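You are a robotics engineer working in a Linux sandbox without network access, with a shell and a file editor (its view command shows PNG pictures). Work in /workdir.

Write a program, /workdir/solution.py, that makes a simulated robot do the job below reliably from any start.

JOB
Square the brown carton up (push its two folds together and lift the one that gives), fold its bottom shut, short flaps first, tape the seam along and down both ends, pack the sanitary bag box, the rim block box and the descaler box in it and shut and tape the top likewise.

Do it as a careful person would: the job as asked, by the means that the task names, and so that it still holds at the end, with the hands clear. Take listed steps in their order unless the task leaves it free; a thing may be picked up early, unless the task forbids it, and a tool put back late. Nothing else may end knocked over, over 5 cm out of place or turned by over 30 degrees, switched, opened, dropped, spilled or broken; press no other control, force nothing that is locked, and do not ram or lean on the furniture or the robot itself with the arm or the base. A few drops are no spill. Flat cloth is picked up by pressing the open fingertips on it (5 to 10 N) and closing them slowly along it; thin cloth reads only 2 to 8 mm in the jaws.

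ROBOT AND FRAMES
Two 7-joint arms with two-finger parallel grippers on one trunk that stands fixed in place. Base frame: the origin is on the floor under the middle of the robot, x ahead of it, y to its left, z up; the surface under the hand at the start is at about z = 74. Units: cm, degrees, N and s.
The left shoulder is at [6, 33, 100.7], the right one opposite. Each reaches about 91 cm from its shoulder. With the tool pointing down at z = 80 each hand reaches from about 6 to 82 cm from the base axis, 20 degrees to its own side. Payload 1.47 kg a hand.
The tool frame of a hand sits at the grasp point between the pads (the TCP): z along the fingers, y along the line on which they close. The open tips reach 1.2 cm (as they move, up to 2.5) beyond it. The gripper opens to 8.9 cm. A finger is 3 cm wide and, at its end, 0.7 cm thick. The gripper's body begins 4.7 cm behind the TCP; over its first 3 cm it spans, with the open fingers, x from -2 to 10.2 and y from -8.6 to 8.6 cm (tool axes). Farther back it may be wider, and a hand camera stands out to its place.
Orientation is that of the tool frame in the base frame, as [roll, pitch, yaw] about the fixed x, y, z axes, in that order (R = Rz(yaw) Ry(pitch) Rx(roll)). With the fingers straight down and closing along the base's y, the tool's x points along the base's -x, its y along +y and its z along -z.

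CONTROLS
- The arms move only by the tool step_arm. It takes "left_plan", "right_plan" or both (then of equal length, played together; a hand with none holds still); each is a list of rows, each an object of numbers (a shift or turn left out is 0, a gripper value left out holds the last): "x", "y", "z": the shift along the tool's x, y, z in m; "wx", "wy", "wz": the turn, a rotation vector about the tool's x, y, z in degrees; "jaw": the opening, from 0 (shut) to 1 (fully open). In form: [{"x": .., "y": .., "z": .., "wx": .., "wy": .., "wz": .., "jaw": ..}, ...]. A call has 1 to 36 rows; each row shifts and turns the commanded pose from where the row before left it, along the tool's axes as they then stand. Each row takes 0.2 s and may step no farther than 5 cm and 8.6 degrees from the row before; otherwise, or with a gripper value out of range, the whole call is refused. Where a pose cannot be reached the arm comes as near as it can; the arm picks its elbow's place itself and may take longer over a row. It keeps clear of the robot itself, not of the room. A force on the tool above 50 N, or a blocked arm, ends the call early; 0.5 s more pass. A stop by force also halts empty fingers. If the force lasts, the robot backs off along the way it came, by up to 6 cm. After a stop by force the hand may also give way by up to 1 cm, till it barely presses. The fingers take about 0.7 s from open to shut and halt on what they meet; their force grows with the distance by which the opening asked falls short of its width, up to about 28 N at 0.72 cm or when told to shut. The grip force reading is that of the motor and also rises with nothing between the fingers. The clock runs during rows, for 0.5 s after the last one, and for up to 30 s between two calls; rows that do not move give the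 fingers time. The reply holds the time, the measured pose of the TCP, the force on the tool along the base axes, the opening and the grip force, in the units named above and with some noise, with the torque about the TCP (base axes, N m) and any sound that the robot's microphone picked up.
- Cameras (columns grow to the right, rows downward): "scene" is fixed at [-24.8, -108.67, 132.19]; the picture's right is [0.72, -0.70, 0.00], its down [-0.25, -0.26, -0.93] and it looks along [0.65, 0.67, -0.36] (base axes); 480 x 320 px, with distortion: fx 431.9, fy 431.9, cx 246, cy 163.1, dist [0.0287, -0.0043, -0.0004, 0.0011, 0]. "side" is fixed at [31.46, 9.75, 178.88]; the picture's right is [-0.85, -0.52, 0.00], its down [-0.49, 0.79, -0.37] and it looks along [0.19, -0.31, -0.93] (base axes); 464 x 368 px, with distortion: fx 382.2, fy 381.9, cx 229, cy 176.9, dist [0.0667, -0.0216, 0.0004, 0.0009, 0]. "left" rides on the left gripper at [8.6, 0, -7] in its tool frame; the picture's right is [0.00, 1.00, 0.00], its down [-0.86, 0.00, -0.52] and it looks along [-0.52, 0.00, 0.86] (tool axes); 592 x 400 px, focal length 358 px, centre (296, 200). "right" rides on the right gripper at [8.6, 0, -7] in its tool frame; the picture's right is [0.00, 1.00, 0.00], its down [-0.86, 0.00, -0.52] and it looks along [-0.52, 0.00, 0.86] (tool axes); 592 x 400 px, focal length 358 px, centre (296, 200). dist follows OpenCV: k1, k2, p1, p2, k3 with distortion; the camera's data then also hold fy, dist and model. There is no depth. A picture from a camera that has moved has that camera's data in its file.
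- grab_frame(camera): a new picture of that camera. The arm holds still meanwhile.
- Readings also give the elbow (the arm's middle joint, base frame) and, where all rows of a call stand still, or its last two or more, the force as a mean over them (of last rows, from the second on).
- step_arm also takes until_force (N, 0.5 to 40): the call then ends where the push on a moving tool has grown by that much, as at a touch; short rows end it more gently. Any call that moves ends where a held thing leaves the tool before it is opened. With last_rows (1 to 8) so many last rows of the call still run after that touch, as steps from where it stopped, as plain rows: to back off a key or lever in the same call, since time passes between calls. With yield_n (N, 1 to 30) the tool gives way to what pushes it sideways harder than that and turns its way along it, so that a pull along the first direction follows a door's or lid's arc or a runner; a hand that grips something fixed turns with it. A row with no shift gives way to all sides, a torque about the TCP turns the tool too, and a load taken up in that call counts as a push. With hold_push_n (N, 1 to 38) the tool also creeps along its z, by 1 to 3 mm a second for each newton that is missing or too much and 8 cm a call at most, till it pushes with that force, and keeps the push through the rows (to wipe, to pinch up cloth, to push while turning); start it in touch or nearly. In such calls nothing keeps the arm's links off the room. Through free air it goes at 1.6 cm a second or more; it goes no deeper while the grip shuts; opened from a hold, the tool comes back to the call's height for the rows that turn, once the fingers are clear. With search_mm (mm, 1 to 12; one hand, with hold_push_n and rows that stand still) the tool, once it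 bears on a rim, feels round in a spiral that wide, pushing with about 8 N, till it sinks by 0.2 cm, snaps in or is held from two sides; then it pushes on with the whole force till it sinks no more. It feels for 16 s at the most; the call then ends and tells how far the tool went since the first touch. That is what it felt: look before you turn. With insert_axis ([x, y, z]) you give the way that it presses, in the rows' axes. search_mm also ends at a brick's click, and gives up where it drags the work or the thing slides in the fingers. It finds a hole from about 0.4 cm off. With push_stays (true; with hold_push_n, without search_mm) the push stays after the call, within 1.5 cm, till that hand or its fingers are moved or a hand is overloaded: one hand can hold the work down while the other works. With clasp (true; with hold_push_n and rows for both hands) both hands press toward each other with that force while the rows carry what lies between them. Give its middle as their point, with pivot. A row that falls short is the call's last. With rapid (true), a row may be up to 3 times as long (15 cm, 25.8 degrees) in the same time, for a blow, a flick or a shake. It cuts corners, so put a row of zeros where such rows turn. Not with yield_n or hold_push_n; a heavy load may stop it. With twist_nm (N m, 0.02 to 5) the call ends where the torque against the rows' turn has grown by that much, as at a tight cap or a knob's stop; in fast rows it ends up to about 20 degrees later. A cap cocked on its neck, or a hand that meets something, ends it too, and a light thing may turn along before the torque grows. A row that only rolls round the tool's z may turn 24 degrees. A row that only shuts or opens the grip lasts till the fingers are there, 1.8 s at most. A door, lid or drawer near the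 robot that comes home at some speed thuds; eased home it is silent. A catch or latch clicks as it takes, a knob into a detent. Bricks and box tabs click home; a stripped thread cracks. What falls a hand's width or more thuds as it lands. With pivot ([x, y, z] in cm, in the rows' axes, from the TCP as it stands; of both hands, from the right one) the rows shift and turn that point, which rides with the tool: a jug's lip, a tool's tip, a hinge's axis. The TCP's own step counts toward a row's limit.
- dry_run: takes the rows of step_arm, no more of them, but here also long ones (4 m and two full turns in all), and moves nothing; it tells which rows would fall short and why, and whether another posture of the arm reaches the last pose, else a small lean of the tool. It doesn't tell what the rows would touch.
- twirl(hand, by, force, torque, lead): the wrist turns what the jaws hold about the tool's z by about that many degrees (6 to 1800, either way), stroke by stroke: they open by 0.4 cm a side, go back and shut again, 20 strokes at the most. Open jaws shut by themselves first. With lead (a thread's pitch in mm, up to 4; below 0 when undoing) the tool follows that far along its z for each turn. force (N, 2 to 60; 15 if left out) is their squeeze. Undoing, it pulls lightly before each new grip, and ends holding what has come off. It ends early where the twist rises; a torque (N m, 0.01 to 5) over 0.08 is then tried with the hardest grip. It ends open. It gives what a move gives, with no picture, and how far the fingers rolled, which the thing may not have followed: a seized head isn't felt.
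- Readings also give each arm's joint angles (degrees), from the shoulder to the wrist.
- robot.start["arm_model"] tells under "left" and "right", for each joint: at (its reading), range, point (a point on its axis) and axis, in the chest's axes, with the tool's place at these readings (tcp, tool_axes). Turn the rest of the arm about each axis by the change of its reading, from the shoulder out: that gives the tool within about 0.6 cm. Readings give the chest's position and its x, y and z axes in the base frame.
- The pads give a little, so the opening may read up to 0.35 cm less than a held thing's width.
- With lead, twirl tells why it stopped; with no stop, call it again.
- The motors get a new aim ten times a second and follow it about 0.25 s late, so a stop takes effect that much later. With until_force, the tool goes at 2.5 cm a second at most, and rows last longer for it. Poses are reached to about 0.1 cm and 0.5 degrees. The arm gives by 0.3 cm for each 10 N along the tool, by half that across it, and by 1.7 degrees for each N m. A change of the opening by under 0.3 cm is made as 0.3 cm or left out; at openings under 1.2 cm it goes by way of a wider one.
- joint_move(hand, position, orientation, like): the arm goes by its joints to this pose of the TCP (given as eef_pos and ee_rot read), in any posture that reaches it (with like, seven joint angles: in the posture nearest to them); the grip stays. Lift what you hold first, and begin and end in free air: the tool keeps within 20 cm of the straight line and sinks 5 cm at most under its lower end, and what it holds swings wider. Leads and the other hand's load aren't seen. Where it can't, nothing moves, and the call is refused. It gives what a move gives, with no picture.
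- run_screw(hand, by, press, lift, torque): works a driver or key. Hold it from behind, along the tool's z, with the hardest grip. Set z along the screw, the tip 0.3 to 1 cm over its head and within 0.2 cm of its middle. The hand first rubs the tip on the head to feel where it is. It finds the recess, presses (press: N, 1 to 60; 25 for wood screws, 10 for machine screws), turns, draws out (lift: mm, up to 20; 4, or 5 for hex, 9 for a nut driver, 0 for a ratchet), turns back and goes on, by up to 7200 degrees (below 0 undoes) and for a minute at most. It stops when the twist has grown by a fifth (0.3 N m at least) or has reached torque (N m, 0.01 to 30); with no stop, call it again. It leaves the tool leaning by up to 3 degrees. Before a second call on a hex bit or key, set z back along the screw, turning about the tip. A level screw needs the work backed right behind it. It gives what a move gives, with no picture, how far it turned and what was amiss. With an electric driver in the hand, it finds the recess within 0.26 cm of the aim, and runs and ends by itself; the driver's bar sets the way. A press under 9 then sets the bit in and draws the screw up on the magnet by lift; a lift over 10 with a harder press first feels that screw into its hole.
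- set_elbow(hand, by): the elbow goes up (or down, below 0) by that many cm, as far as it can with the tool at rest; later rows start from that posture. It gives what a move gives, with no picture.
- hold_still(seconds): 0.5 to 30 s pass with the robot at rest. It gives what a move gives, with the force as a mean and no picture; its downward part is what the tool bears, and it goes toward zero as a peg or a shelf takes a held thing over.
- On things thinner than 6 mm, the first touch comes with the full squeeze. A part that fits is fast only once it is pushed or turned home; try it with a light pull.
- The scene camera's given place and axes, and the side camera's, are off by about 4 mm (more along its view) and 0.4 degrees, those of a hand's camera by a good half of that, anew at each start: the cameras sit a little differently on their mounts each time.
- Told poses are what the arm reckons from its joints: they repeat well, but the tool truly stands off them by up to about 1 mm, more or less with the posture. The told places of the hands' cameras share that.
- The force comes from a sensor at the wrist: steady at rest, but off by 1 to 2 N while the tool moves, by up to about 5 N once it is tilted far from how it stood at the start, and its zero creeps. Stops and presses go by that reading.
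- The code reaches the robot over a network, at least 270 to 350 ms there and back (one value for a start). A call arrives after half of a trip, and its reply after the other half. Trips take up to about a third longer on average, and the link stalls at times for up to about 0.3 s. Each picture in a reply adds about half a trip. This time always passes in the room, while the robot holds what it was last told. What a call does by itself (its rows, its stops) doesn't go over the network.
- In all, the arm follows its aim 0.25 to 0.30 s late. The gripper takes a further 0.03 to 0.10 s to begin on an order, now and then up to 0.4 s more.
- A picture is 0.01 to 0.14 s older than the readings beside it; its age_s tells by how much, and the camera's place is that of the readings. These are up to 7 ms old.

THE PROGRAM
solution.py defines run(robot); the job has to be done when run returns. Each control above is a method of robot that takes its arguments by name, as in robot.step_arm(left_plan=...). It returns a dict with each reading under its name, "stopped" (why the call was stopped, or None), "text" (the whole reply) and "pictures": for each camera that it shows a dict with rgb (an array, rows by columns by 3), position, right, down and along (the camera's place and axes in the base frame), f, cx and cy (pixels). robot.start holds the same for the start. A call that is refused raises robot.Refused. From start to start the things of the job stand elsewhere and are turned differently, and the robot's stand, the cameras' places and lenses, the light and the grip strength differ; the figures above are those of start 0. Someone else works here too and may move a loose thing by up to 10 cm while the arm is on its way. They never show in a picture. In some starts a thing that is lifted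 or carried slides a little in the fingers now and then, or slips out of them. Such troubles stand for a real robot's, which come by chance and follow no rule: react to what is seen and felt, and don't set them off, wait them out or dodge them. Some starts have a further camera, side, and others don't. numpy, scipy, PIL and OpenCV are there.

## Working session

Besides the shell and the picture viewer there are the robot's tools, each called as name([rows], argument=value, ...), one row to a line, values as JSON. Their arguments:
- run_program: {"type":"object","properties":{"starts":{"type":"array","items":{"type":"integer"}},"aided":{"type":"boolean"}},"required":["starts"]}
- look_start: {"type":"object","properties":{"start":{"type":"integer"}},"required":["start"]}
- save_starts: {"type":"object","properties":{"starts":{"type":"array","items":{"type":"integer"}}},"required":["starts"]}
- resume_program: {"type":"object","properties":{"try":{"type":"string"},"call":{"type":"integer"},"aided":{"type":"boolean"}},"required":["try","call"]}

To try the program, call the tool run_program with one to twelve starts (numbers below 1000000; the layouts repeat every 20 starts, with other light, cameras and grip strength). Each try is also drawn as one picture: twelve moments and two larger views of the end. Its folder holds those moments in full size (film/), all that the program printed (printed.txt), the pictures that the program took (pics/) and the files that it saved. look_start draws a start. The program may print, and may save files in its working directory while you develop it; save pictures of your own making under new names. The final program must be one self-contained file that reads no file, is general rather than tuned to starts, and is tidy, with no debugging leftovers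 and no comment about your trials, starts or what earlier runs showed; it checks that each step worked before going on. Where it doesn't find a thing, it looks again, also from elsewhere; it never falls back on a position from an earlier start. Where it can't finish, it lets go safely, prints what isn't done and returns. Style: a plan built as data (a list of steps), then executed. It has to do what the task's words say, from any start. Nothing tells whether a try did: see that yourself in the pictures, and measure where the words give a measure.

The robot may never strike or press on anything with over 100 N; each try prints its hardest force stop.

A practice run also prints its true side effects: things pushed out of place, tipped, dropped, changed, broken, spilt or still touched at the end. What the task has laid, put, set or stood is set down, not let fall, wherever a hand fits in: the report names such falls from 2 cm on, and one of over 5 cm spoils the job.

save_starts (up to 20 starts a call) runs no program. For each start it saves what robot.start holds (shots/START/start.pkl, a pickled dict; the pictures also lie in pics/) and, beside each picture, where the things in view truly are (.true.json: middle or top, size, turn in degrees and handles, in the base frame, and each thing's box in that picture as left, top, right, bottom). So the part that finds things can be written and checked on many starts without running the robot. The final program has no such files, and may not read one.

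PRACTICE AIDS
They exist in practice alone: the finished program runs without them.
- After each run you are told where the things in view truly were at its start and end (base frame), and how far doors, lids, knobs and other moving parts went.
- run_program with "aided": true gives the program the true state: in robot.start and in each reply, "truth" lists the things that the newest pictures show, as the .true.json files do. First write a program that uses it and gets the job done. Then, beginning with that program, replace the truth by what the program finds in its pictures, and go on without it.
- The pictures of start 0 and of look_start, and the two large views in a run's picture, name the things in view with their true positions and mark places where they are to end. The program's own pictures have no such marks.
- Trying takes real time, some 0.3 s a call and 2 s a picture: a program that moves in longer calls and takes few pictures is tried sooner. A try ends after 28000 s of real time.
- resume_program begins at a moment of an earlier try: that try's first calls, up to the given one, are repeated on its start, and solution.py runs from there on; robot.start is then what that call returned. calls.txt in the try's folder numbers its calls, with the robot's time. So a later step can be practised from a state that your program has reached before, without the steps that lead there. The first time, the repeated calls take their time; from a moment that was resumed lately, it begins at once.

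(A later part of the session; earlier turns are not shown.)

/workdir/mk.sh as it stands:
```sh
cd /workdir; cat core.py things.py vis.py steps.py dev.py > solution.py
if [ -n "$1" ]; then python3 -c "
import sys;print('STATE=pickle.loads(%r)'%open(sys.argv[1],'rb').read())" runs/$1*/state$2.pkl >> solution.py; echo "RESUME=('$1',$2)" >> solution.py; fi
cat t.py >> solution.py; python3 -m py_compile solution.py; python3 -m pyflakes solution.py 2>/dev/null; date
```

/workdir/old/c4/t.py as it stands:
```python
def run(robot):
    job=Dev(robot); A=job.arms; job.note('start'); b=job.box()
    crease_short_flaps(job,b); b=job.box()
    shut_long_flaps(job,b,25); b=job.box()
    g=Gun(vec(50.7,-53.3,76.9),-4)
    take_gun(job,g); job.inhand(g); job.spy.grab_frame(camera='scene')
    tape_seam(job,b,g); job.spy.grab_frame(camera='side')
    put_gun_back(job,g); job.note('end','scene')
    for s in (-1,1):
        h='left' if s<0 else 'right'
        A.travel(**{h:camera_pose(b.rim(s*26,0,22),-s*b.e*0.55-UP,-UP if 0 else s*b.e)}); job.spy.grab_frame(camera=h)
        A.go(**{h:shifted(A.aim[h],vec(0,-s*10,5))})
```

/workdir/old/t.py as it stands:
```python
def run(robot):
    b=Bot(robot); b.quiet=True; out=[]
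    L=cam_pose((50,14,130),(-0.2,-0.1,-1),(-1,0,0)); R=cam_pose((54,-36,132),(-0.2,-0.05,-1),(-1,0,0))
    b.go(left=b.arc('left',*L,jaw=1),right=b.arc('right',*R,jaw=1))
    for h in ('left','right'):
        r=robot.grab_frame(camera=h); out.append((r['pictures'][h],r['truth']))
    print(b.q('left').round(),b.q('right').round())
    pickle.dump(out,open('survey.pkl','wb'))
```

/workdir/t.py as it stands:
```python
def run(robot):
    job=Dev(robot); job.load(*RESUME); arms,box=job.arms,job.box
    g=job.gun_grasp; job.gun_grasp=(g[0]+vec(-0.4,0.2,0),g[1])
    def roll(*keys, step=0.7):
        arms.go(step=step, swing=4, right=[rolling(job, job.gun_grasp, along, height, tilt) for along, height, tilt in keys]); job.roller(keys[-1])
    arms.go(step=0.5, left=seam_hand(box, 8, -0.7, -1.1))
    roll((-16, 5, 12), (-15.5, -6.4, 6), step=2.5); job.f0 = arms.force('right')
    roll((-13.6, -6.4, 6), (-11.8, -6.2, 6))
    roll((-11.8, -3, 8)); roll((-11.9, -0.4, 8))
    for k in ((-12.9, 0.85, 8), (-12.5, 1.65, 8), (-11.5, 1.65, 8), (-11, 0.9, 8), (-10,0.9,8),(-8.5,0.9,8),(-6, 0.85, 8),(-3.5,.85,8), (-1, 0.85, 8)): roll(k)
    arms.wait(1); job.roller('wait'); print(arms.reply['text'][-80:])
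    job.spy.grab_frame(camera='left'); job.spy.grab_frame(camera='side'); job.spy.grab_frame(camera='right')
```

resume_program(try="052_start2", call=111, aided=true)

```text
start 2: the program ran to its end; ended at 304 s after 19 calls; force stops 0; side effects: stock carton back bottom is still touched; stock gun is still touched; picture: runs/053_start2/film.png
truly, at the start (base frame, cm): brown carton middle [40.5, -6.5, 74.2], turned -90.0 degrees; sanitary bag box middle [51.5, 19.0, 75.4], turned -90.0 degrees; brown carton inside top [36.0, -6.5, 82.8], turned -90.0 degrees; rim block box middle [29.8, 15.5, 76.0], turned -4.0 degrees; descaler box middle [42.7, 22.7, 76.3], turned -23.0 degrees; brown carton back wall middle [40.5, -23.5, 75.2], turned to 178.0 degrees (shut 90.0, open 0.0); brown carton back bottom flap middle [31.1, -23.5, 75.2], turned to 0.0 degrees (shut 90.0, open 0.0); brown carton left wall middle [40.5, -3.0, 74.9], turned to 2.0 degrees (shut 90.0, open 0.0); brown carton front bottom flap middle [31.1, -6.5, 74.2], turned to 0.0 degrees (shut 90.0, open 0.0); brown carton left bottom flap middle [31.5, -3.0, 74.9], turned to 0.0 degrees (shut 90.0, open 0.0); brown carton right wall middle [40.5, -27.0, 74.5], turned to 2.0 degrees (shut 90.0, open 0.0); brown carton right bottom flap middle [31.5, -27.0, 74.5], turned to -0.0 degrees (shut 90.0, open 0.0); brown carton back top flap middle [49.9, -23.5, 75.2], turned to 0.0 degrees (shut 90.0, open 0.0); brown carton front top flap middle [49.9, -6.5, 74.2], turned to 0.0 degrees (shut 90.0, open 0.0); brown carton left top flap middle [49.5, -3.0, 74.9], turned to 0.0 degrees (shut 90.0, open 0.0); brown carton right top flap middle [49.5, -27.0, 74.5], turned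 to -0.0 degrees (shut 90.0, open 0.0)
truly, at the end (base frame, cm): brown carton middle [36.2, -13.8, 87.6], turned -124.0 degrees; sanitary bag box middle [51.5, 19.0, 75.4], turned -90.0 degrees; brown carton inside top [43.4, -18.6, 92.1], turned -124.0 degrees; rim block box middle [29.8, 15.5, 76.0], turned -4.0 degrees; descaler box middle [42.7, 22.7, 76.3], turned -23.0 degrees; brown carton right bottom flap middle [39.0, -25.5, 92.3], turned to 90.0 degrees (shut 90.0, open 0.0); red tape gun middle [46.2, -15.6, 108.8], turned 55.0 degrees; brown carton right wall middle [36.5, -29.0, 87.6], turned to 88.1 degrees (shut 90.0, open 0.0); brown carton back bottom flap middle [46.7, -21.5, 92.7], turned to 90.3 degrees (shut 90.0, open 0.0); brown carton front bottom flap middle [39.7, -16.2, 92.7], turned to 90.2 degrees (shut 90.0, open 0.0); brown carton back wall middle [50.3, -23.9, 87.6], turned to 91.9 degrees (shut 90.0, open 0.0); brown carton left bottom flap middle [47.5, -12.2, 92.3], turned to 90.0 degrees (shut 90.0, open 0.0); brown carton right top flap middle [36.5, -29.0, 78.6], turned to 0.6 degrees (shut 90.0, open 0.0); brown carton back top flap middle [50.5, -24.0, 78.3], turned to -2.8 degrees (shut 90.0, open 0.0); brown carton left wall middle [50.0, -8.7, 87.6], turned to 88.1 degrees (shut 90.0, open 0.0); brown carton left top flap middle [50.0, -8.7, 78.6], turned to -0.4 degrees (shut 90.0, open 0.0)
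truly, parts that move: brown carton back wall turns from 90 (shut) to 0 (open) degrees: 178 at the start, 45 to 178 on the way, 91.9 at the end; brown carton back bottom flap turns from 90 (shut) to 0 (open) degrees: 0 at the start, -8 to 90.3 on the way, 90.3 at the end; brown carton left wall turns from 90 (shut) to 0 (open) degrees: 2 at the start, 2 to 135 on the way, 88.1 at the end; brown carton front bottom flap turns from 90 (shut) to 0 (open) degrees: 0 at the start, -0.3 to 90.3 on the way, 90.2 at the end; brown carton left bottom flap turns from 90 (shut) to 0 (open) degrees: 0 at the start, 0 to 115.2 on the way, 90 at the end; brown carton right wall turns from 90 (shut) to 0 (open) degrees: 2 at the start, 2 to 135 on the way, 88.1 at the end; brown carton right bottom flap turns from 90 (shut) to 0 (open) degrees: -0 at the start, -0.3 to 121.9 on the way, 90 at the end; brown carton back top flap turns from 90 (shut) to 0 (open) degrees: 0 at the start, -2.9 to 3.2 on the way, -2.8 at the end
   (-15.5, -6.4, 6) at [-15.6   0.1  -6.3] F [ 0.1  0.4 -3.6] Ty 0.12 L 11.9 box[0.2 0.8] -0 gun0 
   (-11.8, -6.2, 6) at [-13.    0.1  -6. ] F [-6.5 -0.1 -1.3] Ty 0.11 L 12.4 box[0.2 0.8] -0 gun0 
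   (-11.8, -3, 8) at [-13.   -0.   -2.7] F [-6.9 -0.4 -0.9] Ty 0.06 L 12.4 box[0.2 0.8] -0 gun0 rip
   (-11.9, -0.4, 8) at [-12.9  -0.   -0.1] F [-6.  -0.3  0.1] Ty 0.09 L 12.3 box[0.2 0.8] -0 gun-1 rip
   (-12.9, 0.85, 8) at [-12.9   0.    1. ] F [ 0.2 -0.2 -0.5] Ty 0.08 L 12.7 box[0.2 0.8] -0 gun0 
   (-12.5, 1.65, 8) at [-12.5   0.    1.8] F [ 0.   0.  -0.5] Ty 0.08 L 12.4 box[0.2 0.8] -0 gun0 
   (-11.5, 1.65, 8) at [-11.6   0.1   1.8] F [-0.2  0.   2.3] Ty -0.03 L 12.2 box[0.2 0.8] -0 gun-0 
   (-11, 0.9, 8) at [-11.3   0.1   1.4] F [-1.2  0.7  8.8] Ty -0.03 L 12.0 box[0.2 0.8] -0 gun0 rip
   (-10, 0.9, 8) at [-10.2  -0.    1.4] F [-1.1 -0.5  8.1] Ty 0.08 L 12.1 box[0.2 0.8] -0 gun-0 
   (-8.5, 0.9, 8) at [-8.8 -0.   1.4] F [-1.1 -0.1  8.8] Ty 0.09 L 12.1 box[0.2 0.8] -0 gun-0 rip
   (-6, 0.85, 8) at [-6.4 -0.   1.4] F [-1.4  0.3 10.9] Ty 0.1 L 12.1 box[0.2 0.8] -0 gun-0 rip
   (-3.5, 0.85, 8) at [-3.8 -0.   1.4] F [-1.5  0.1 11.5] Ty 0.12 L 12.1 box[0.2 0.8] -0 gun-0 rip
   (-1, 0.85, 8) at [-1.3 -0.1  1.4] F [-1.4 -0.1 11.7] Ty 0.09 L 12.1 box[0.2 0.8] -0 gun-0 rip
   wait at [-1.3 -0.   1.4] F [-1.2 -0.2 11.6] Ty 0.08 L 11.9 box[0.2 0.8] -0 gun-0 rip
7]
chest axes: [[1.0, 0.0, 0.0003], [0.0, 1.0, -0.0001], [-0.0003, 0.0001, 1.0]]
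```

```bash
cd /workdir && sed -i 's/job.gun_grasp=(g\[0\]+vec(-0.4,0.2,0),g\[1\])/job.gun_grasp=(g[0]+vec(-0.15,0,0),g[1])/; s/^    for k in ((-12.9, 0.85, 8).*/    roll((-12.9, 0.85, 8), (-12.5, 1.65, 8), (-11.5, 1.65, 8), (-11, 0.9, 8),(-10,0.9,8))\n    for k in ((-8.5,0.9,8),(-6, 0.85, 8),(-3.5,.85,8), (-1, 0.85, 8)): roll(k)/' t.py && sh mk.sh 052 111
```

```text
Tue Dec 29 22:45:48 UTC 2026
```

resume_program(try="052_start2", call=111, aided=true)

```text
start 2: the program ran to its end; ended at 300 s after 15 calls; force stops 0; side effects: stock carton back bottom is still touched; stock gun is still touched; picture: runs/054_start2/film.png
truly, at the start (base frame, cm): brown carton middle [40.5, -6.5, 74.2], turned -90.0 degrees; sanitary bag box middle [51.5, 19.0, 75.4], turned -90.0 degrees; brown carton inside top [36.0, -6.5, 82.8], turned -90.0 degrees; rim block box middle [29.8, 15.5, 76.0], turned -4.0 degrees; descaler box middle [42.7, 22.7, 76.3], turned -23.0 degrees; brown carton back wall middle [40.5, -23.5, 75.2], turned to 178.0 degrees (shut 90.0, open 0.0); brown carton back bottom flap middle [31.1, -23.5, 75.2], turned to 0.0 degrees (shut 90.0, open 0.0); brown carton left wall middle [40.5, -3.0, 74.9], turned to 2.0 degrees (shut 90.0, open 0.0); brown carton front bottom flap middle [31.1, -6.5, 74.2], turned to 0.0 degrees (shut 90.0, open 0.0); brown carton left bottom flap middle [31.5, -3.0, 74.9], turned to 0.0 degrees (shut 90.0, open 0.0); brown carton right wall middle [40.5, -27.0, 74.5], turned to 2.0 degrees (shut 90.0, open 0.0); brown carton right bottom flap middle [31.5, -27.0, 74.5], turned to -0.0 degrees (shut 90.0, open 0.0); brown carton back top flap middle [49.9, -23.5, 75.2], turned to 0.0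 degrees (shut 90.0, open 0.0); brown carton front top flap middle [49.9, -6.5, 74.2], turned to 0.0 degrees (shut 90.0, open 0.0); brown carton left top flap middle [49.5, -3.0, 74.9], turned to 0.0 degrees (shut 90.0, open 0.0); brown carton right top flap middle [49.5, -27.0, 74.5], turned to -0.0 degrees (shut 90.0, open 0.0)
truly, at the end (base frame, cm): brown carton middle [36.0, -13.8, 87.6], turned -123.0 degrees; sanitary bag box middle [51.5, 19.0, 75.4], turned -90.0 degrees; brown carton inside top [43.2, -18.6, 92.1], turned -123.0 degrees; rim block box middle [29.8, 15.5, 76.0], turned -4.0 degrees; descaler box middle [42.7, 22.7, 76.3], turned -23.0 degrees; brown carton right bottom flap middle [38.9, -25.5, 92.3], turned to 90.0 degrees (shut 90.0, open 0.0); red tape gun middle [46.1, -15.7, 108.8], turned 55.0 degrees; brown carton right wall middle [36.4, -29.0, 87.6], turned to 88.0 degrees (shut 90.0, open 0.0); brown carton back bottom flap middle [46.6, -21.4, 92.7], turned to 90.3 degrees (shut 90.0, open 0.0); brown carton front bottom flap middle [39.6, -16.2, 92.7], turned to 90.2 degrees (shut 90.0, open 0.0); brown carton back wall middle [50.2, -23.8, 87.6], turned to 92.0 degrees (shut 90.0, open 0.0); brown carton left bottom flap middle [47.3, -12.2, 92.3], turned to 90.0 degrees (shut 90.0, open 0.0); brown carton right top flap middle [36.4, -29.0, 78.6], turned to 0.6 degrees (shut 90.0, open 0.0); brown carton back top flap middle [50.4, -24.0, 78.3], turned to -3.0 degrees (shut 90.0, open 0.0); brown carton left wall middle [49.8, -8.7, 87.6], turned to 88.0 degrees (shut 90.0, open 0.0); brown carton left top flap middle [49.8, -8.6, 78.6], turned to -0.4 degrees (shut 90.0, open 0.0)
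truly, parts that move: brown carton back wall turns from 90 (shut) to 0 (open) degrees: 178 at the start, 92 to 178 on the way, 92 at the end; brown carton back bottom flap turns from 90 (shut) to 0 (open) degrees: 0 at the start, 0 to 90.3 on the way, 90.3 at the end; brown carton left wall turns from 90 (shut) to 0 (open) degrees: 2 at the start, 2 to 88 on the way, 88 at the end; brown carton front bottom flap turns from 90 (shut) to 0 (open) degrees: 0 at the start, 0 to 90.2 on the way, 90.2 at the end; brown carton left bottom flap turns from 90 (shut) to 0 (open) degrees: 0 at the start, 0 to 90 on the way, 90 at the end; brown carton right wall turns from 90 (shut) to 0 (open) degrees: 2 at the start, 2 to 88 on the way, 88 at the end; brown carton right bottom flap turns from 90 (shut) to 0 (open) degrees: -0 at the start, -0 to 90 on the way, 90 at the end; brown carton back top flap turns from 90 (shut) to 0 (open) degrees: 0 at the start, -3 to 3 on the way, -3 at the end
   (-15.5, -6.4, 6) at [-15.7  -0.   -6.2] F [ 0.3  0.3 -3.1] Ty 0.13 L 12.2 box[0.1 0.8] -0 gun-0 
   (-11.8, -6.2, 6) at [-13.2   0.   -5.9] F [-7.   0.3 -1.6] Ty 0.06 L 12.7 box[0.2 0.8] -0 gun0 
   (-11.8, -3, 8) at [-13.    0.   -2.7] F [-7.4 -0.2 -0.7] Ty 0.1 L 13.0 box[0.2 0.9] 0 gun0 rip
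   (-11.9, -0.4, 8) at [-13.   -0.   -0.2] F [-6.4 -0.1 -1.5] Ty 0.11 L 12.8 box[0.2 0.9] 0 gun-0 rip
   (-10, 0.9, 8) at [-10.3   0.    1.7] F [-1.5  0.3 10.2] Ty 0.13 L 12.5 box[0.2 0.9] 0 gun0 rip
   (-8.5, 0.9, 8) at [-8.9 -0.   1.7] F [-1.9  0.2 11.8] Ty 0.04 L 12.6 box[0.2 0.9] 0 gun-0 rip
   (-6, 0.85, 8) at [-6.3 -0.1  1.7] F [-1.7  0.3 12.2] Ty 0.09 L 12.5 box[0.2 0.9] 0 gun-0 rip
   (-3.5, 0.85, 8) at [-3.9 -0.   1.7] F [-1.9  0.4 14.1] Ty 0.04 L 12.4 box[0.2 0.9] -0 gun-0 rip
   (-1, 0.85, 8) at [-1.4 -0.   1.7] F [-2.2  0.  14.6] Ty 0.03 L 12.6 box[0.2 0.9] -0 gun-0 rip
   wait at [-1.4 -0.   1.7] F [-2.1  0.3 15. ] Ty 0.05 L 12.3 box[0.2 0.9] -0 gun-0 rip
7]
chest axes: [[1.0, 0.0, 0.0003], [0.0, 1.0, -0.0001], [-0.0003, 0.0001, 1.0]]
```

```bash
cd /workdir; ls runs/048_start1/pics runs/048_start1/film | tr '\n' ' '; python3 -c "
import cv2,numpy as np
a=cv2.imread('runs/051_start2/pics/164_left.png')[120:240,180:320];b=cv2.imread('runs/051_start2/pics/334_left.png')[110:230,160:300]
f=lambda x:cv2.resize(np.clip(255*(x/255.)**.6,0,255).astype(np.uint8),None,fx=4,fy=4,interpolation=cv2.INTER_CUBIC)
cv2.imwrite('v/a.png',np.hstack([f(a),f(b)]))"
```

```text
runs/048_start1/film: 00_313s.png 01_330s.png 02_349s.png 03_390s.png 04_398s.png 05_419s.png 06_442s.png 07_467s.png 08_488s.png 09_545s.png 10_554s.png 11_565s.png  runs/048_start1/pics: 224_scene.json 224_scene.png 234_side.json 234_side.png 236_side.json 236_side.png 243_side.json 243_side.png 251_side.json 251_side.png 257_right.json 257_right.png 260_scene.json 260_scene.png 280_side.json 280_side.png 287_scene.json 287_scene.png 289_left.json 289_left.png 292_right.json 292_right.png 
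```

View /workdir/v/a.png

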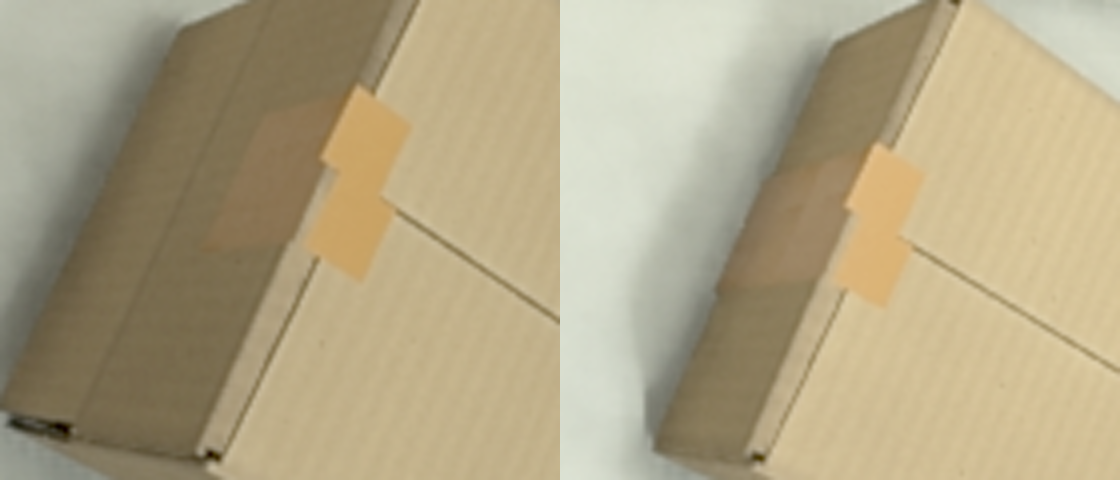

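```bash
cd /workdir && python3 -c "
import cv2,numpy as np
a=cv2.imread('runs/052_start2/o07_standing.jpg')[40:360,100:480];b=cv2.imread('runs/051_start2/pics/139_right.png')[:320,100:480]
f=lambda x:cv2.resize(x,None,fx=1.5,fy=1.5,interpolation=cv2.INTER_CUBIC)
cv2.imwrite('v/a.png',np.hstack([f(a),f(b)]))"
```

```text
(no output)
```

View /workdir/v/a.png

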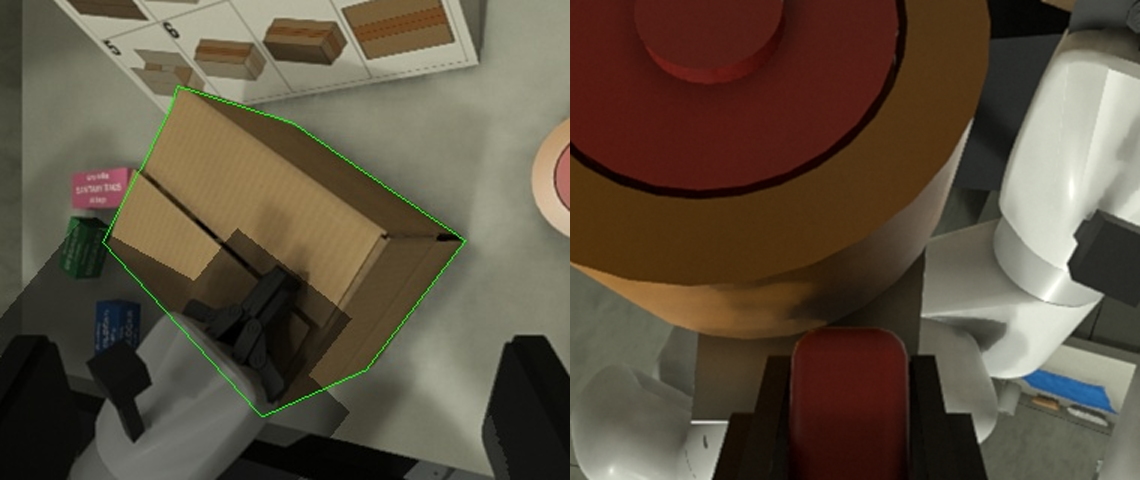

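```bash
cd /workdir && wc -l core.py things.py vis.py steps.py dev.py t.py && cat core.py
```

```text
  293 core.py
  111 things.py
  249 vis.py
  570 steps.py
   87 dev.py
   13 t.py
 1323 total
"""Squares a flat carton up, shuts and tapes its bottom, packs three boxes in it, and shuts and tapes its top."""
import copy
import re
from collections import Counter, namedtuple

import cv2
import numpy as np
from scipy.optimize import least_squares
from scipy.spatial.transform import Rotation

HANDS = ('left', 'right')
UP = np.array([0.0, 0.0, 1.0])
TABLE = 74.0

# The carton, between the middles of its boards (cm).
LONG, SHORT, BOARD = 24.35, 17.35, 0.35
HALF_WALL, FLAP = 5.05, 8.55
REACH = HALF_WALL + FLAP
FLOOR = 2 * BOARD

# The carton's place, and the heading of its seam, at which both arms reach all of it.
WORK_SPOT, SEAM_YAW = (44, -20.5), 240

# Each box's colour and size, and where along the seam it is set down in the carton and then pushed to.
GOODS = {'sanitary bag box': ('pink', (13.0, 5.5, 2.8), -2.0, -7.5),
         'rim block box': ('blue', (10.0, 5.2, 4.0), 2.5, 7.5),
         'descaler box': ('green', (8.5, 4.6, 4.6), 0.0, 0.0)}


class Trouble(Exception):
    """A step did not come out as it should."""


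# ---------------------------------------------------------------- geometry

def vec(*values):
    return np.array(values, float)


def unit(v):
    return np.asarray(v, float) / np.linalg.norm(v)


def cos_sin(degrees):
    return np.cos(np.radians(degrees)), np.sin(np.radians(degrees))


def heading(degrees):
    return vec(*cos_sin(degrees), 0)


def bearing(v):
    return np.degrees(np.arctan2(v[1], v[0]))


def wrap(degrees, period=360):
    return (degrees + period / 2) % period - period / 2


def turn(axis, degrees):
    return cv2.Rodrigues(unit(axis) * np.radians(degrees))[0]


def axes(z, x):
    """Tool axes with the fingers along z and the camera toward x."""
    z = unit(z)
    x = unit(x - z * (x @ z))
    return np.column_stack([x, np.cross(z, x), z])


def at_height(point, height):
    return vec(point[0], point[1], TABLE + height)


def between(keys, count):
    """The keys, with so many even steps from each to the next."""
    keys = np.array(keys, float)
    return [a + (b - a) * k / count for a, b in zip(keys, keys[1:]) for k in range(1, count + 1)]


def tip_length(jaw):
    return np.interp(jaw, [0, 0.5, 0.8, 1], [2.4, 2.35, 1.85, 1.2])


def finger_pose(tip, frame, jaw):
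    """The pose that puts the fingertips' edge, on the side away from the camera, at tip."""
    return tip - frame @ vec(-1.5, 0, tip_length(jaw)), frame, jaw


def side_hand(tip, out, lean, roll=0, jaw=0.55):
    """Fingers down and leaning toward out, camera outward, swung about out by roll."""
    c, s = cos_sin(lean)
    return finger_pose(tip, turn(out, roll) @ axes(-UP * c - out * s, out), jaw)


def low_hand(tip, out, lean, jaw=0):
    """Fingers leaning toward out, camera on top."""
    c, s = cos_sin(lean)
    return finger_pose(tip, axes(-UP * c - out * s, -out), jaw)


def camera_pose(place, along, down):
    """The tool pose that puts the hand's camera at place."""
    along = unit(along)
    down = unit(down - along * (down @ along))
    mount = np.column_stack([vec(0, 1, 0), vec(-0.856, 0, -0.517), vec(-0.517, 0, 0.856)])
    frame = Rotation.from_matrix(np.column_stack([np.cross(down, along), down, along]) @ mount.T).as_matrix()
    return place - frame @ vec(8.6, 0, -7), frame, None


def shifted(pose, by, jaw=None):
    return pose[0] + by, pose[1], jaw


def span(a, b, step, swing):
    """How many steps of so many cm and degrees lead from one pose to another."""
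    angle = np.degrees(np.linalg.norm(cv2.Rodrigues(a[1].T @ b[1])[0]))
    return max(1, int(np.ceil(max(np.linalg.norm(b[0] - a[0]) / step, angle / swing) - 1e-6)))


def cut(a, b, count):
    """So many even steps from one pose to another."""
    rotation = Rotation.from_matrix(a[1].T @ b[1]).as_rotvec()
    return [(a[0] + (b[0] - a[0]) * k, a[1] @ cv2.Rodrigues(rotation * k)[0], b[2]) for k in np.arange(1, count + 1) / count]


def both(poses):
    """Splits a list of (left pose, right pose) into the two hands' ways."""
    return dict(zip(HANDS, map(list, zip(*poses))))


# ---------------------------------------------------------------- the arms

class Chain:
    """One arm's joints, to foresee how a way turns them."""

    def __init__(self, model, chest, chest_axes):
        self.rest = vec(*model['at'])
        self.low, self.high = np.array(model['range'], float).T
        self.points = np.array(model['point']) @ chest_axes + chest
        self.axes = np.array([unit(a) for a in model['axis']]) @ chest_axes
        self.tcp = vec(*model['tcp']) @ chest_axes + chest
        self.frame = (np.array(model['tool_axes']) @ chest_axes).T

    def forward(self, q):
        R, t, points, directions = np.eye(3), np.zeros(3), [], []
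        for point, axis, angle in zip(self.points, self.axes, q - self.rest):
            points.append(R @ point + t)
            directions.append(R @ axis)
            step = turn(axis, angle)
            t, R = t + R @ (point - step @ point), R @ step
        return R @ self.tcp + t, R @ self.frame, np.array(points), np.array(directions)

    def follow(self, pose, q, free=np.ones(7)):
        """The joint angles near q that reach the pose, and what they miss it by."""
        for _ in range(40):
            p, R, points, directions = self.forward(q)
            error = np.r_[pose[0] - p, 20 * cv2.Rodrigues(pose[1] @ R.T)[0].ravel()]
            if np.linalg.norm(error) < 0.05:
                break
            J = np.vstack([np.cross(directions, p - points).T, 20 * directions.T]) * free
            change = np.degrees(J.T @ np.linalg.solve(J @ J.T + 0.5 * np.eye(6), error))
            q = np.clip(q + change * min(1, 15 / np.abs(change).max()), self.low, self.high)
        return q, np.linalg.norm(error)

    def posture(self, pose, way=()):
        """Joint angles with the elbow up that reach the pose and stay clear of their limits along the way from there."""
        def cost(q):
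            total, least, jerk = 0.2 * abs(q[1]) + 0.2 * abs(q[2]) + 15 * (q[5] < 0), np.inf, 0
            for ahead in poses:
                before, (q, miss) = q, self.follow(ahead, q)
                if miss > 3:
                    return 1000 + total
                least, jerk = np.minimum(least, np.minimum(q - self.low, self.high - q)), max(jerk, *np.abs(q - before)[3:])
                total += 10 * miss
            return total + np.maximum(0, 40 - least).sum() + 2 * max(0, jerk - 10)

        poses = [pose] + [p for leg in zip([pose, *way], way) for p in cut(*leg, span(*leg, 4, 8))]
        wrists = [(0, 70), (-90, 70), (90, 70)] + [(0, -50)] * bool(way)
        seeds = [vec(20, 10, swivel, 110, *wrist, roll)
                 for swivel in ((0, -35, 35) if way else (0,)) for wrist in wrists for roll in (0, -110, 110)]
        found = sorted((self.follow(pose, seed, vec(1, 1, 0, 1, 1, 1, 1)) for seed in seeds), key=lambda t: t[1])
        return min({tuple(q // 5): q for q, miss in found if miss < found[0][1] + 0.1}.values(), key=cost)


class Arms:
    """Moves the hands through poses (position, axes, jaw) given in the base frame."""

    def __init__(self, robot, model):
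        self.robot = robot
        self.reply = robot.hold_still(seconds=0.5)
        chest, chest_axes = vec(*self.reply['chest position']), np.array(self.reply['chest axes'])
        self.chains = {h: Chain(model[h], chest, chest_axes) for h in HANDS}
        self.aim = {h: self.pose(h) for h in HANDS}
        self.sounds = ''
        self.laden = set()

    def pose(self, hand):
        frame = Rotation.from_euler('xyz', self.reply[hand + '_ee_rot'], degrees=True).as_matrix()
        return vec(*self.reply[hand + '_eef_pos']), frame, None

    def joints(self, hand):
        return vec(*self.reply[hand + '_joint angles'])

    def force(self, hand):
        return vec(*self.reply[hand + '_contact_force'])

    def opening(self, hand):
        return self.reply[hand + '_gripper_width']

    def wait(self, seconds=0.5):
        self.reply = self.robot.hold_still(seconds=seconds)

    def grip(self, **jaws):
        self.reply = self.robot.step_arm(**{h + '_plan': [{'jaw': float(j)}] for h, j in jaws.items()})

    def track(self, ways, step, swing):
        """The hands' ways, cut into equally many poses that lie one row apart."""
        tracks = {h: [self.aim[h]] for h in ways}
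        for i in range(max(map(len, ways.values()))):
            legs = {h: (tracks[h][-1], way[min(i, len(way) - 1)]) for h, way in ways.items()}
            count = max(span(*leg, step, swing) for leg in legs.values())
            for h, leg in legs.items():
                tracks[h] += cut(*leg, count)
        return tracks

    @staticmethod
    def row(a, b):
        values = [*a[1].T @ (b[0] - a[0]) / 100, *Rotation.from_matrix(a[1].T @ b[1]).as_rotvec(degrees=True)]
        row = dict(zip(('x', 'y', 'z', 'wx', 'wy', 'wz'), map(float, values)))
        return row if b[2] is None else {**row, 'jaw': float(b[2])}

    def go(self, step=4.0, swing=8.0, touch=None, **ways):
        """Takes each named hand through its pose or poses. With touch, tells whether it met something."""
        ways = {h: [way] if isinstance(way, tuple) else list(way) for h, way in ways.items()}
        tracks = self.track(ways, step, swing)
        extra = {'until_force': touch} if touch else {}
        self.sounds = ''
        while len(next(iter(tracks.values()))) > 1:
            plans = {h + '_plan': [self.row(a, b) for a, b in zip(t, t[1:37])] for h, t in tracks.items()}
            self.reply = self.robot.step_arm(**plans, **extra)
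            self.sounds += ' '.join(line for line in self.reply['text'].split('\n') if line.startswith('heard'))
            stop = self.reply['stopped']
            if not stop:
                tracks = {h: t[36:] or t[-1:] for h, t in tracks.items()}
                continue
            idle = {h: [self.aim[h]] for h in HANDS if h not in ways}
            self.aim = {h: self.pose(h) for h in HANDS}
            if touch and 'as was asked' in stop:
                return True
            if 'left the tool' not in stop or any(h + ' hand' in stop for h in self.laden):
                raise Trouble('a move was stopped: ' + stop)
            done = int(re.search(r'row (\d+)', stop).group(1)) if 'row ' in stop else 36
            ways = {**idle, **{h: t[done:] or t[-1:] for h, t in tracks.items()}}
            tracks = self.track(ways, step, swing)
        self.settle({h: way[-1] for h, way in ways.items()})
        return False

    def settle(self, goals):
        """Checks that the hands came to their goals, but for what they give under load."""
        short = []
        for h, goal in goals.items():
            here, load = self.pose(h), np.linalg.norm(self.force(h))
            miss = np.linalg.norm(here[0] - goal[0]) - 0.1 * load
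            twist = np.degrees(Rotation.from_matrix(here[1].T @ goal[1]).magnitude()) - 0.5 * load
            self.aim[h] = here if miss > 0.4 or twist > 2 else goal
            if miss > 1.5 or twist > 6:
                short.append(f'the {h} hand fell short by {miss:.1f} cm and {twist:.0f} degrees')
        if short:
            raise Trouble(' and '.join(short))

    def travel(self, **goals):
        """Moves straight through free air to the goals, turning the hands the way that keeps their joints in range."""
        ways = {}
        for h, goal in goals.items():
            chain, start, q = self.chains[h], self.aim[h][0], self.joints(h)
            change = chain.posture(goal) - q
            ways[h] = [(start + k * (goal[0] - start), chain.forward(q + k * change)[1], goal[2])
                       for k in np.arange(1, 6) / 6] + [goal]
        self.go(step=5.0, swing=8.3, **ways)

    def swing(self, hand, goal, way=()):
        """Moves by the joints, high over the things, into a posture that suits the way that is to follow."""
        try:
            self.reply = self.robot.joint_move(
                hand=hand, position=goal[0].tolist(), like=self.chains[hand].posture(goal, way).tolist(),
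                orientation=Rotation.from_matrix(goal[1]).as_euler('xyz', degrees=True).tolist())
            self.aim[hand] = self.pose(hand)
        except self.robot.Refused as refusal:  #D
            print('   refused', hand, self.joints(hand), self.chains[hand].posture(goal, way), str(refusal)[:200])  #D
            self.travel(**{hand: goal})  #D
        except self.robot.Refused:
            self.travel(**{hand: goal})
```

```bash
cd /workdir && cat things.py
```

```text
# ---------------------------------------------------------------- the things

CORNERS = np.array([(x, y, z) for x in (0, 1) for y in (0, 1) for z in (0, 1)], float)
CIRCLE = np.array([heading(a) for a in range(0, 360, 12)])


def block(low, high):
    return vec(*low) + CORNERS * (vec(*high) - vec(*low))


def cylinder(top, radius, depth):
    return np.vstack([top + radius * CIRCLE, top + radius * CIRCLE - depth * UP])


# The tape gun's axes run from its handle to its roller, to its left, and up as it lies.
ROLLER, HUB, GUN_HEIGHT = vec(14.15, -5.05, 0), vec(3.7, 0.7, 2.8), 2.9
HANDLE = block((-15.15, -2.65, -1.45), (-2.35, -0.95, 1.45))
GUN = {'red': [HANDLE, cylinder(HUB, 3.6, 0)], 'gun': [HANDLE, cylinder(HUB, 5.1, 4.8)]}
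GUN_GRASP = vec(-5.2, -1.8, 0.3), axes(turn((0, 1, 0), -44) @ -UP, vec(1, 0, 0))
FLAT_SIZE = vec(41.2, 27.2, 1.2)


class Solid:
    """A rigid thing: its shape (convex bodies by colour, in its own axes) at some place."""

    stance = 'flat'

    def __init__(self, shape, middle, frame, size=None):
        self.shape, self.middle, self.frame, self.size = shape, middle, frame, size
        self.e, self.yaw = frame[:, 0], bearing(frame[:, 0])

    @classmethod
    def box(cls, colour, size, foot, yaw):
        size = vec(*size)
        return cls({colour: [block(-size / 2, size / 2)]}, foot + size[2] / 2 * UP, turn(UP, yaw), size)

    def point(self, local):
        return self.middle + local @ self.frame.T

    def bodies(self):
        return {colour: [self.point(body) for body in bodies] for colour, bodies in self.shape.items()}

    def placed(self, middle, frame):
        return Solid(self.shape, middle, frame, self.size)

    def hand_at(self, grasp, jaw=None):
        """The hand's pose for a grasp that is given in the thing's own axes."""
        return self.point(grasp[0]), self.frame @ grasp[1], jaw

    def grasp_of(self, pose):
        return (pose[0] - self.middle) @ self.frame, self.frame.T @ pose[1]

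    def refit(self, views, loose=1.0):
        """The thing as the views show it, slid and turned on its foot."""
        return fit(views, lambda x, y, a: self.placed(self.middle + vec(x, y, 0), turn(UP, a) @ self.frame),
                   (0, 0, 0), loose * vec(1.5, 1.5, 8))


def flat_carton(x, y, yaw):
    """The carton while it lies flat; e runs from its left fold to its right one."""
    return Solid.box('brown', FLAT_SIZE, vec(x, y, TABLE), yaw)


class Carton:
    """The opened carton, 'lying' on its front wall, 'standing' on its open top flaps or 'upright' on its shut
    bottom. e runs along the front wall, angle is that between it and the left wall, and flaps tells how far
    the near, right, far and left flap of the upper end are folded in."""

    def __init__(self, stance, x, y, yaw, angle=90.0, flaps=(0, 0, 0, 0)):
        self.stance, self.yaw, self.angle, self.flaps = stance, yaw, angle, vec(*flaps)
        c, s = cos_sin(angle)
        height = {'lying': (BOARD + SHORT * s) / 2, 'standing': REACH, 'upright': HALF_WALL + BOARD / 2}[stance]
        self.middle, self.e, self.near = vec(x, y, TABLE + height), heading(yaw), heading(yaw - 90)
        self.n, self.up = (UP, self.near) if stance == 'lying' else (-self.near, UP)
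        self.side = c * self.e + s * self.n

    def point(self, along, across, height=0.0):
        """along and across run from -1 to 1 between the walls; height is toward the upper end, in cm."""
        return self.middle + along * LONG / 2 * self.e + across * SHORT / 2 * self.side + height * self.up

    def rim(self, along, across, height):
        """A point over the upper end of the walls, in cm along e and toward the robot."""
        return self.middle + along * self.e + across * self.near + (HALF_WALL + height) * UP

    def local(self, points):
        """Points in cm along e and toward the robot, from the carton's middle."""
        return (points - self.middle) @ np.array([self.e, self.near]).T

    def bodies(self):
        corners = np.array([self.point(1.014 * a, 1.02 * b) for a, b in ((-1, -1), (1, -1), (1, 1), (-1, 1), (-1, -1))])
        c, s = cos_sin(self.angle)
        slant = s * self.e - c * self.n
        foot = -(HALF_WALL + BOARD / 2 if self.stance == 'upright' else REACH) * self.up
        bodies = [corners + foot] if self.stance == 'upright' else []
        for i, out in enumerate((-self.n, slant, self.n, -slant)):
            c, s = cos_sin(self.flaps[i])
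            hinge = corners[i:i + 2] + (HALF_WALL - BOARD * (i % 2)) * self.up
            edge = 0.985 * hinge + 0.015 * hinge[::-1] + FLAP * (c * self.up - s * out)
            bodies += [np.vstack([hinge, corners[i:i + 2] + foot]), np.vstack([hinge, edge])]
        return {'brown': bodies}

    def folded(self, *flaps):
        return Carton(self.stance, *self.middle[:2], self.yaw, self.angle, flaps)

    def refit(self, views, loose=1.0):
        """The carton as the views show it."""
        spread = loose * vec(1.5, 1.5, 4, 8, *[3 if self.stance == 'lying' else 8] * 4)
        return fit(views, lambda x, y, yaw, angle, *flaps: Carton(self.stance, x, y, yaw, angle, flaps),
                   (*self.middle[:2], self.yaw, self.angle, *self.flaps), spread)
```

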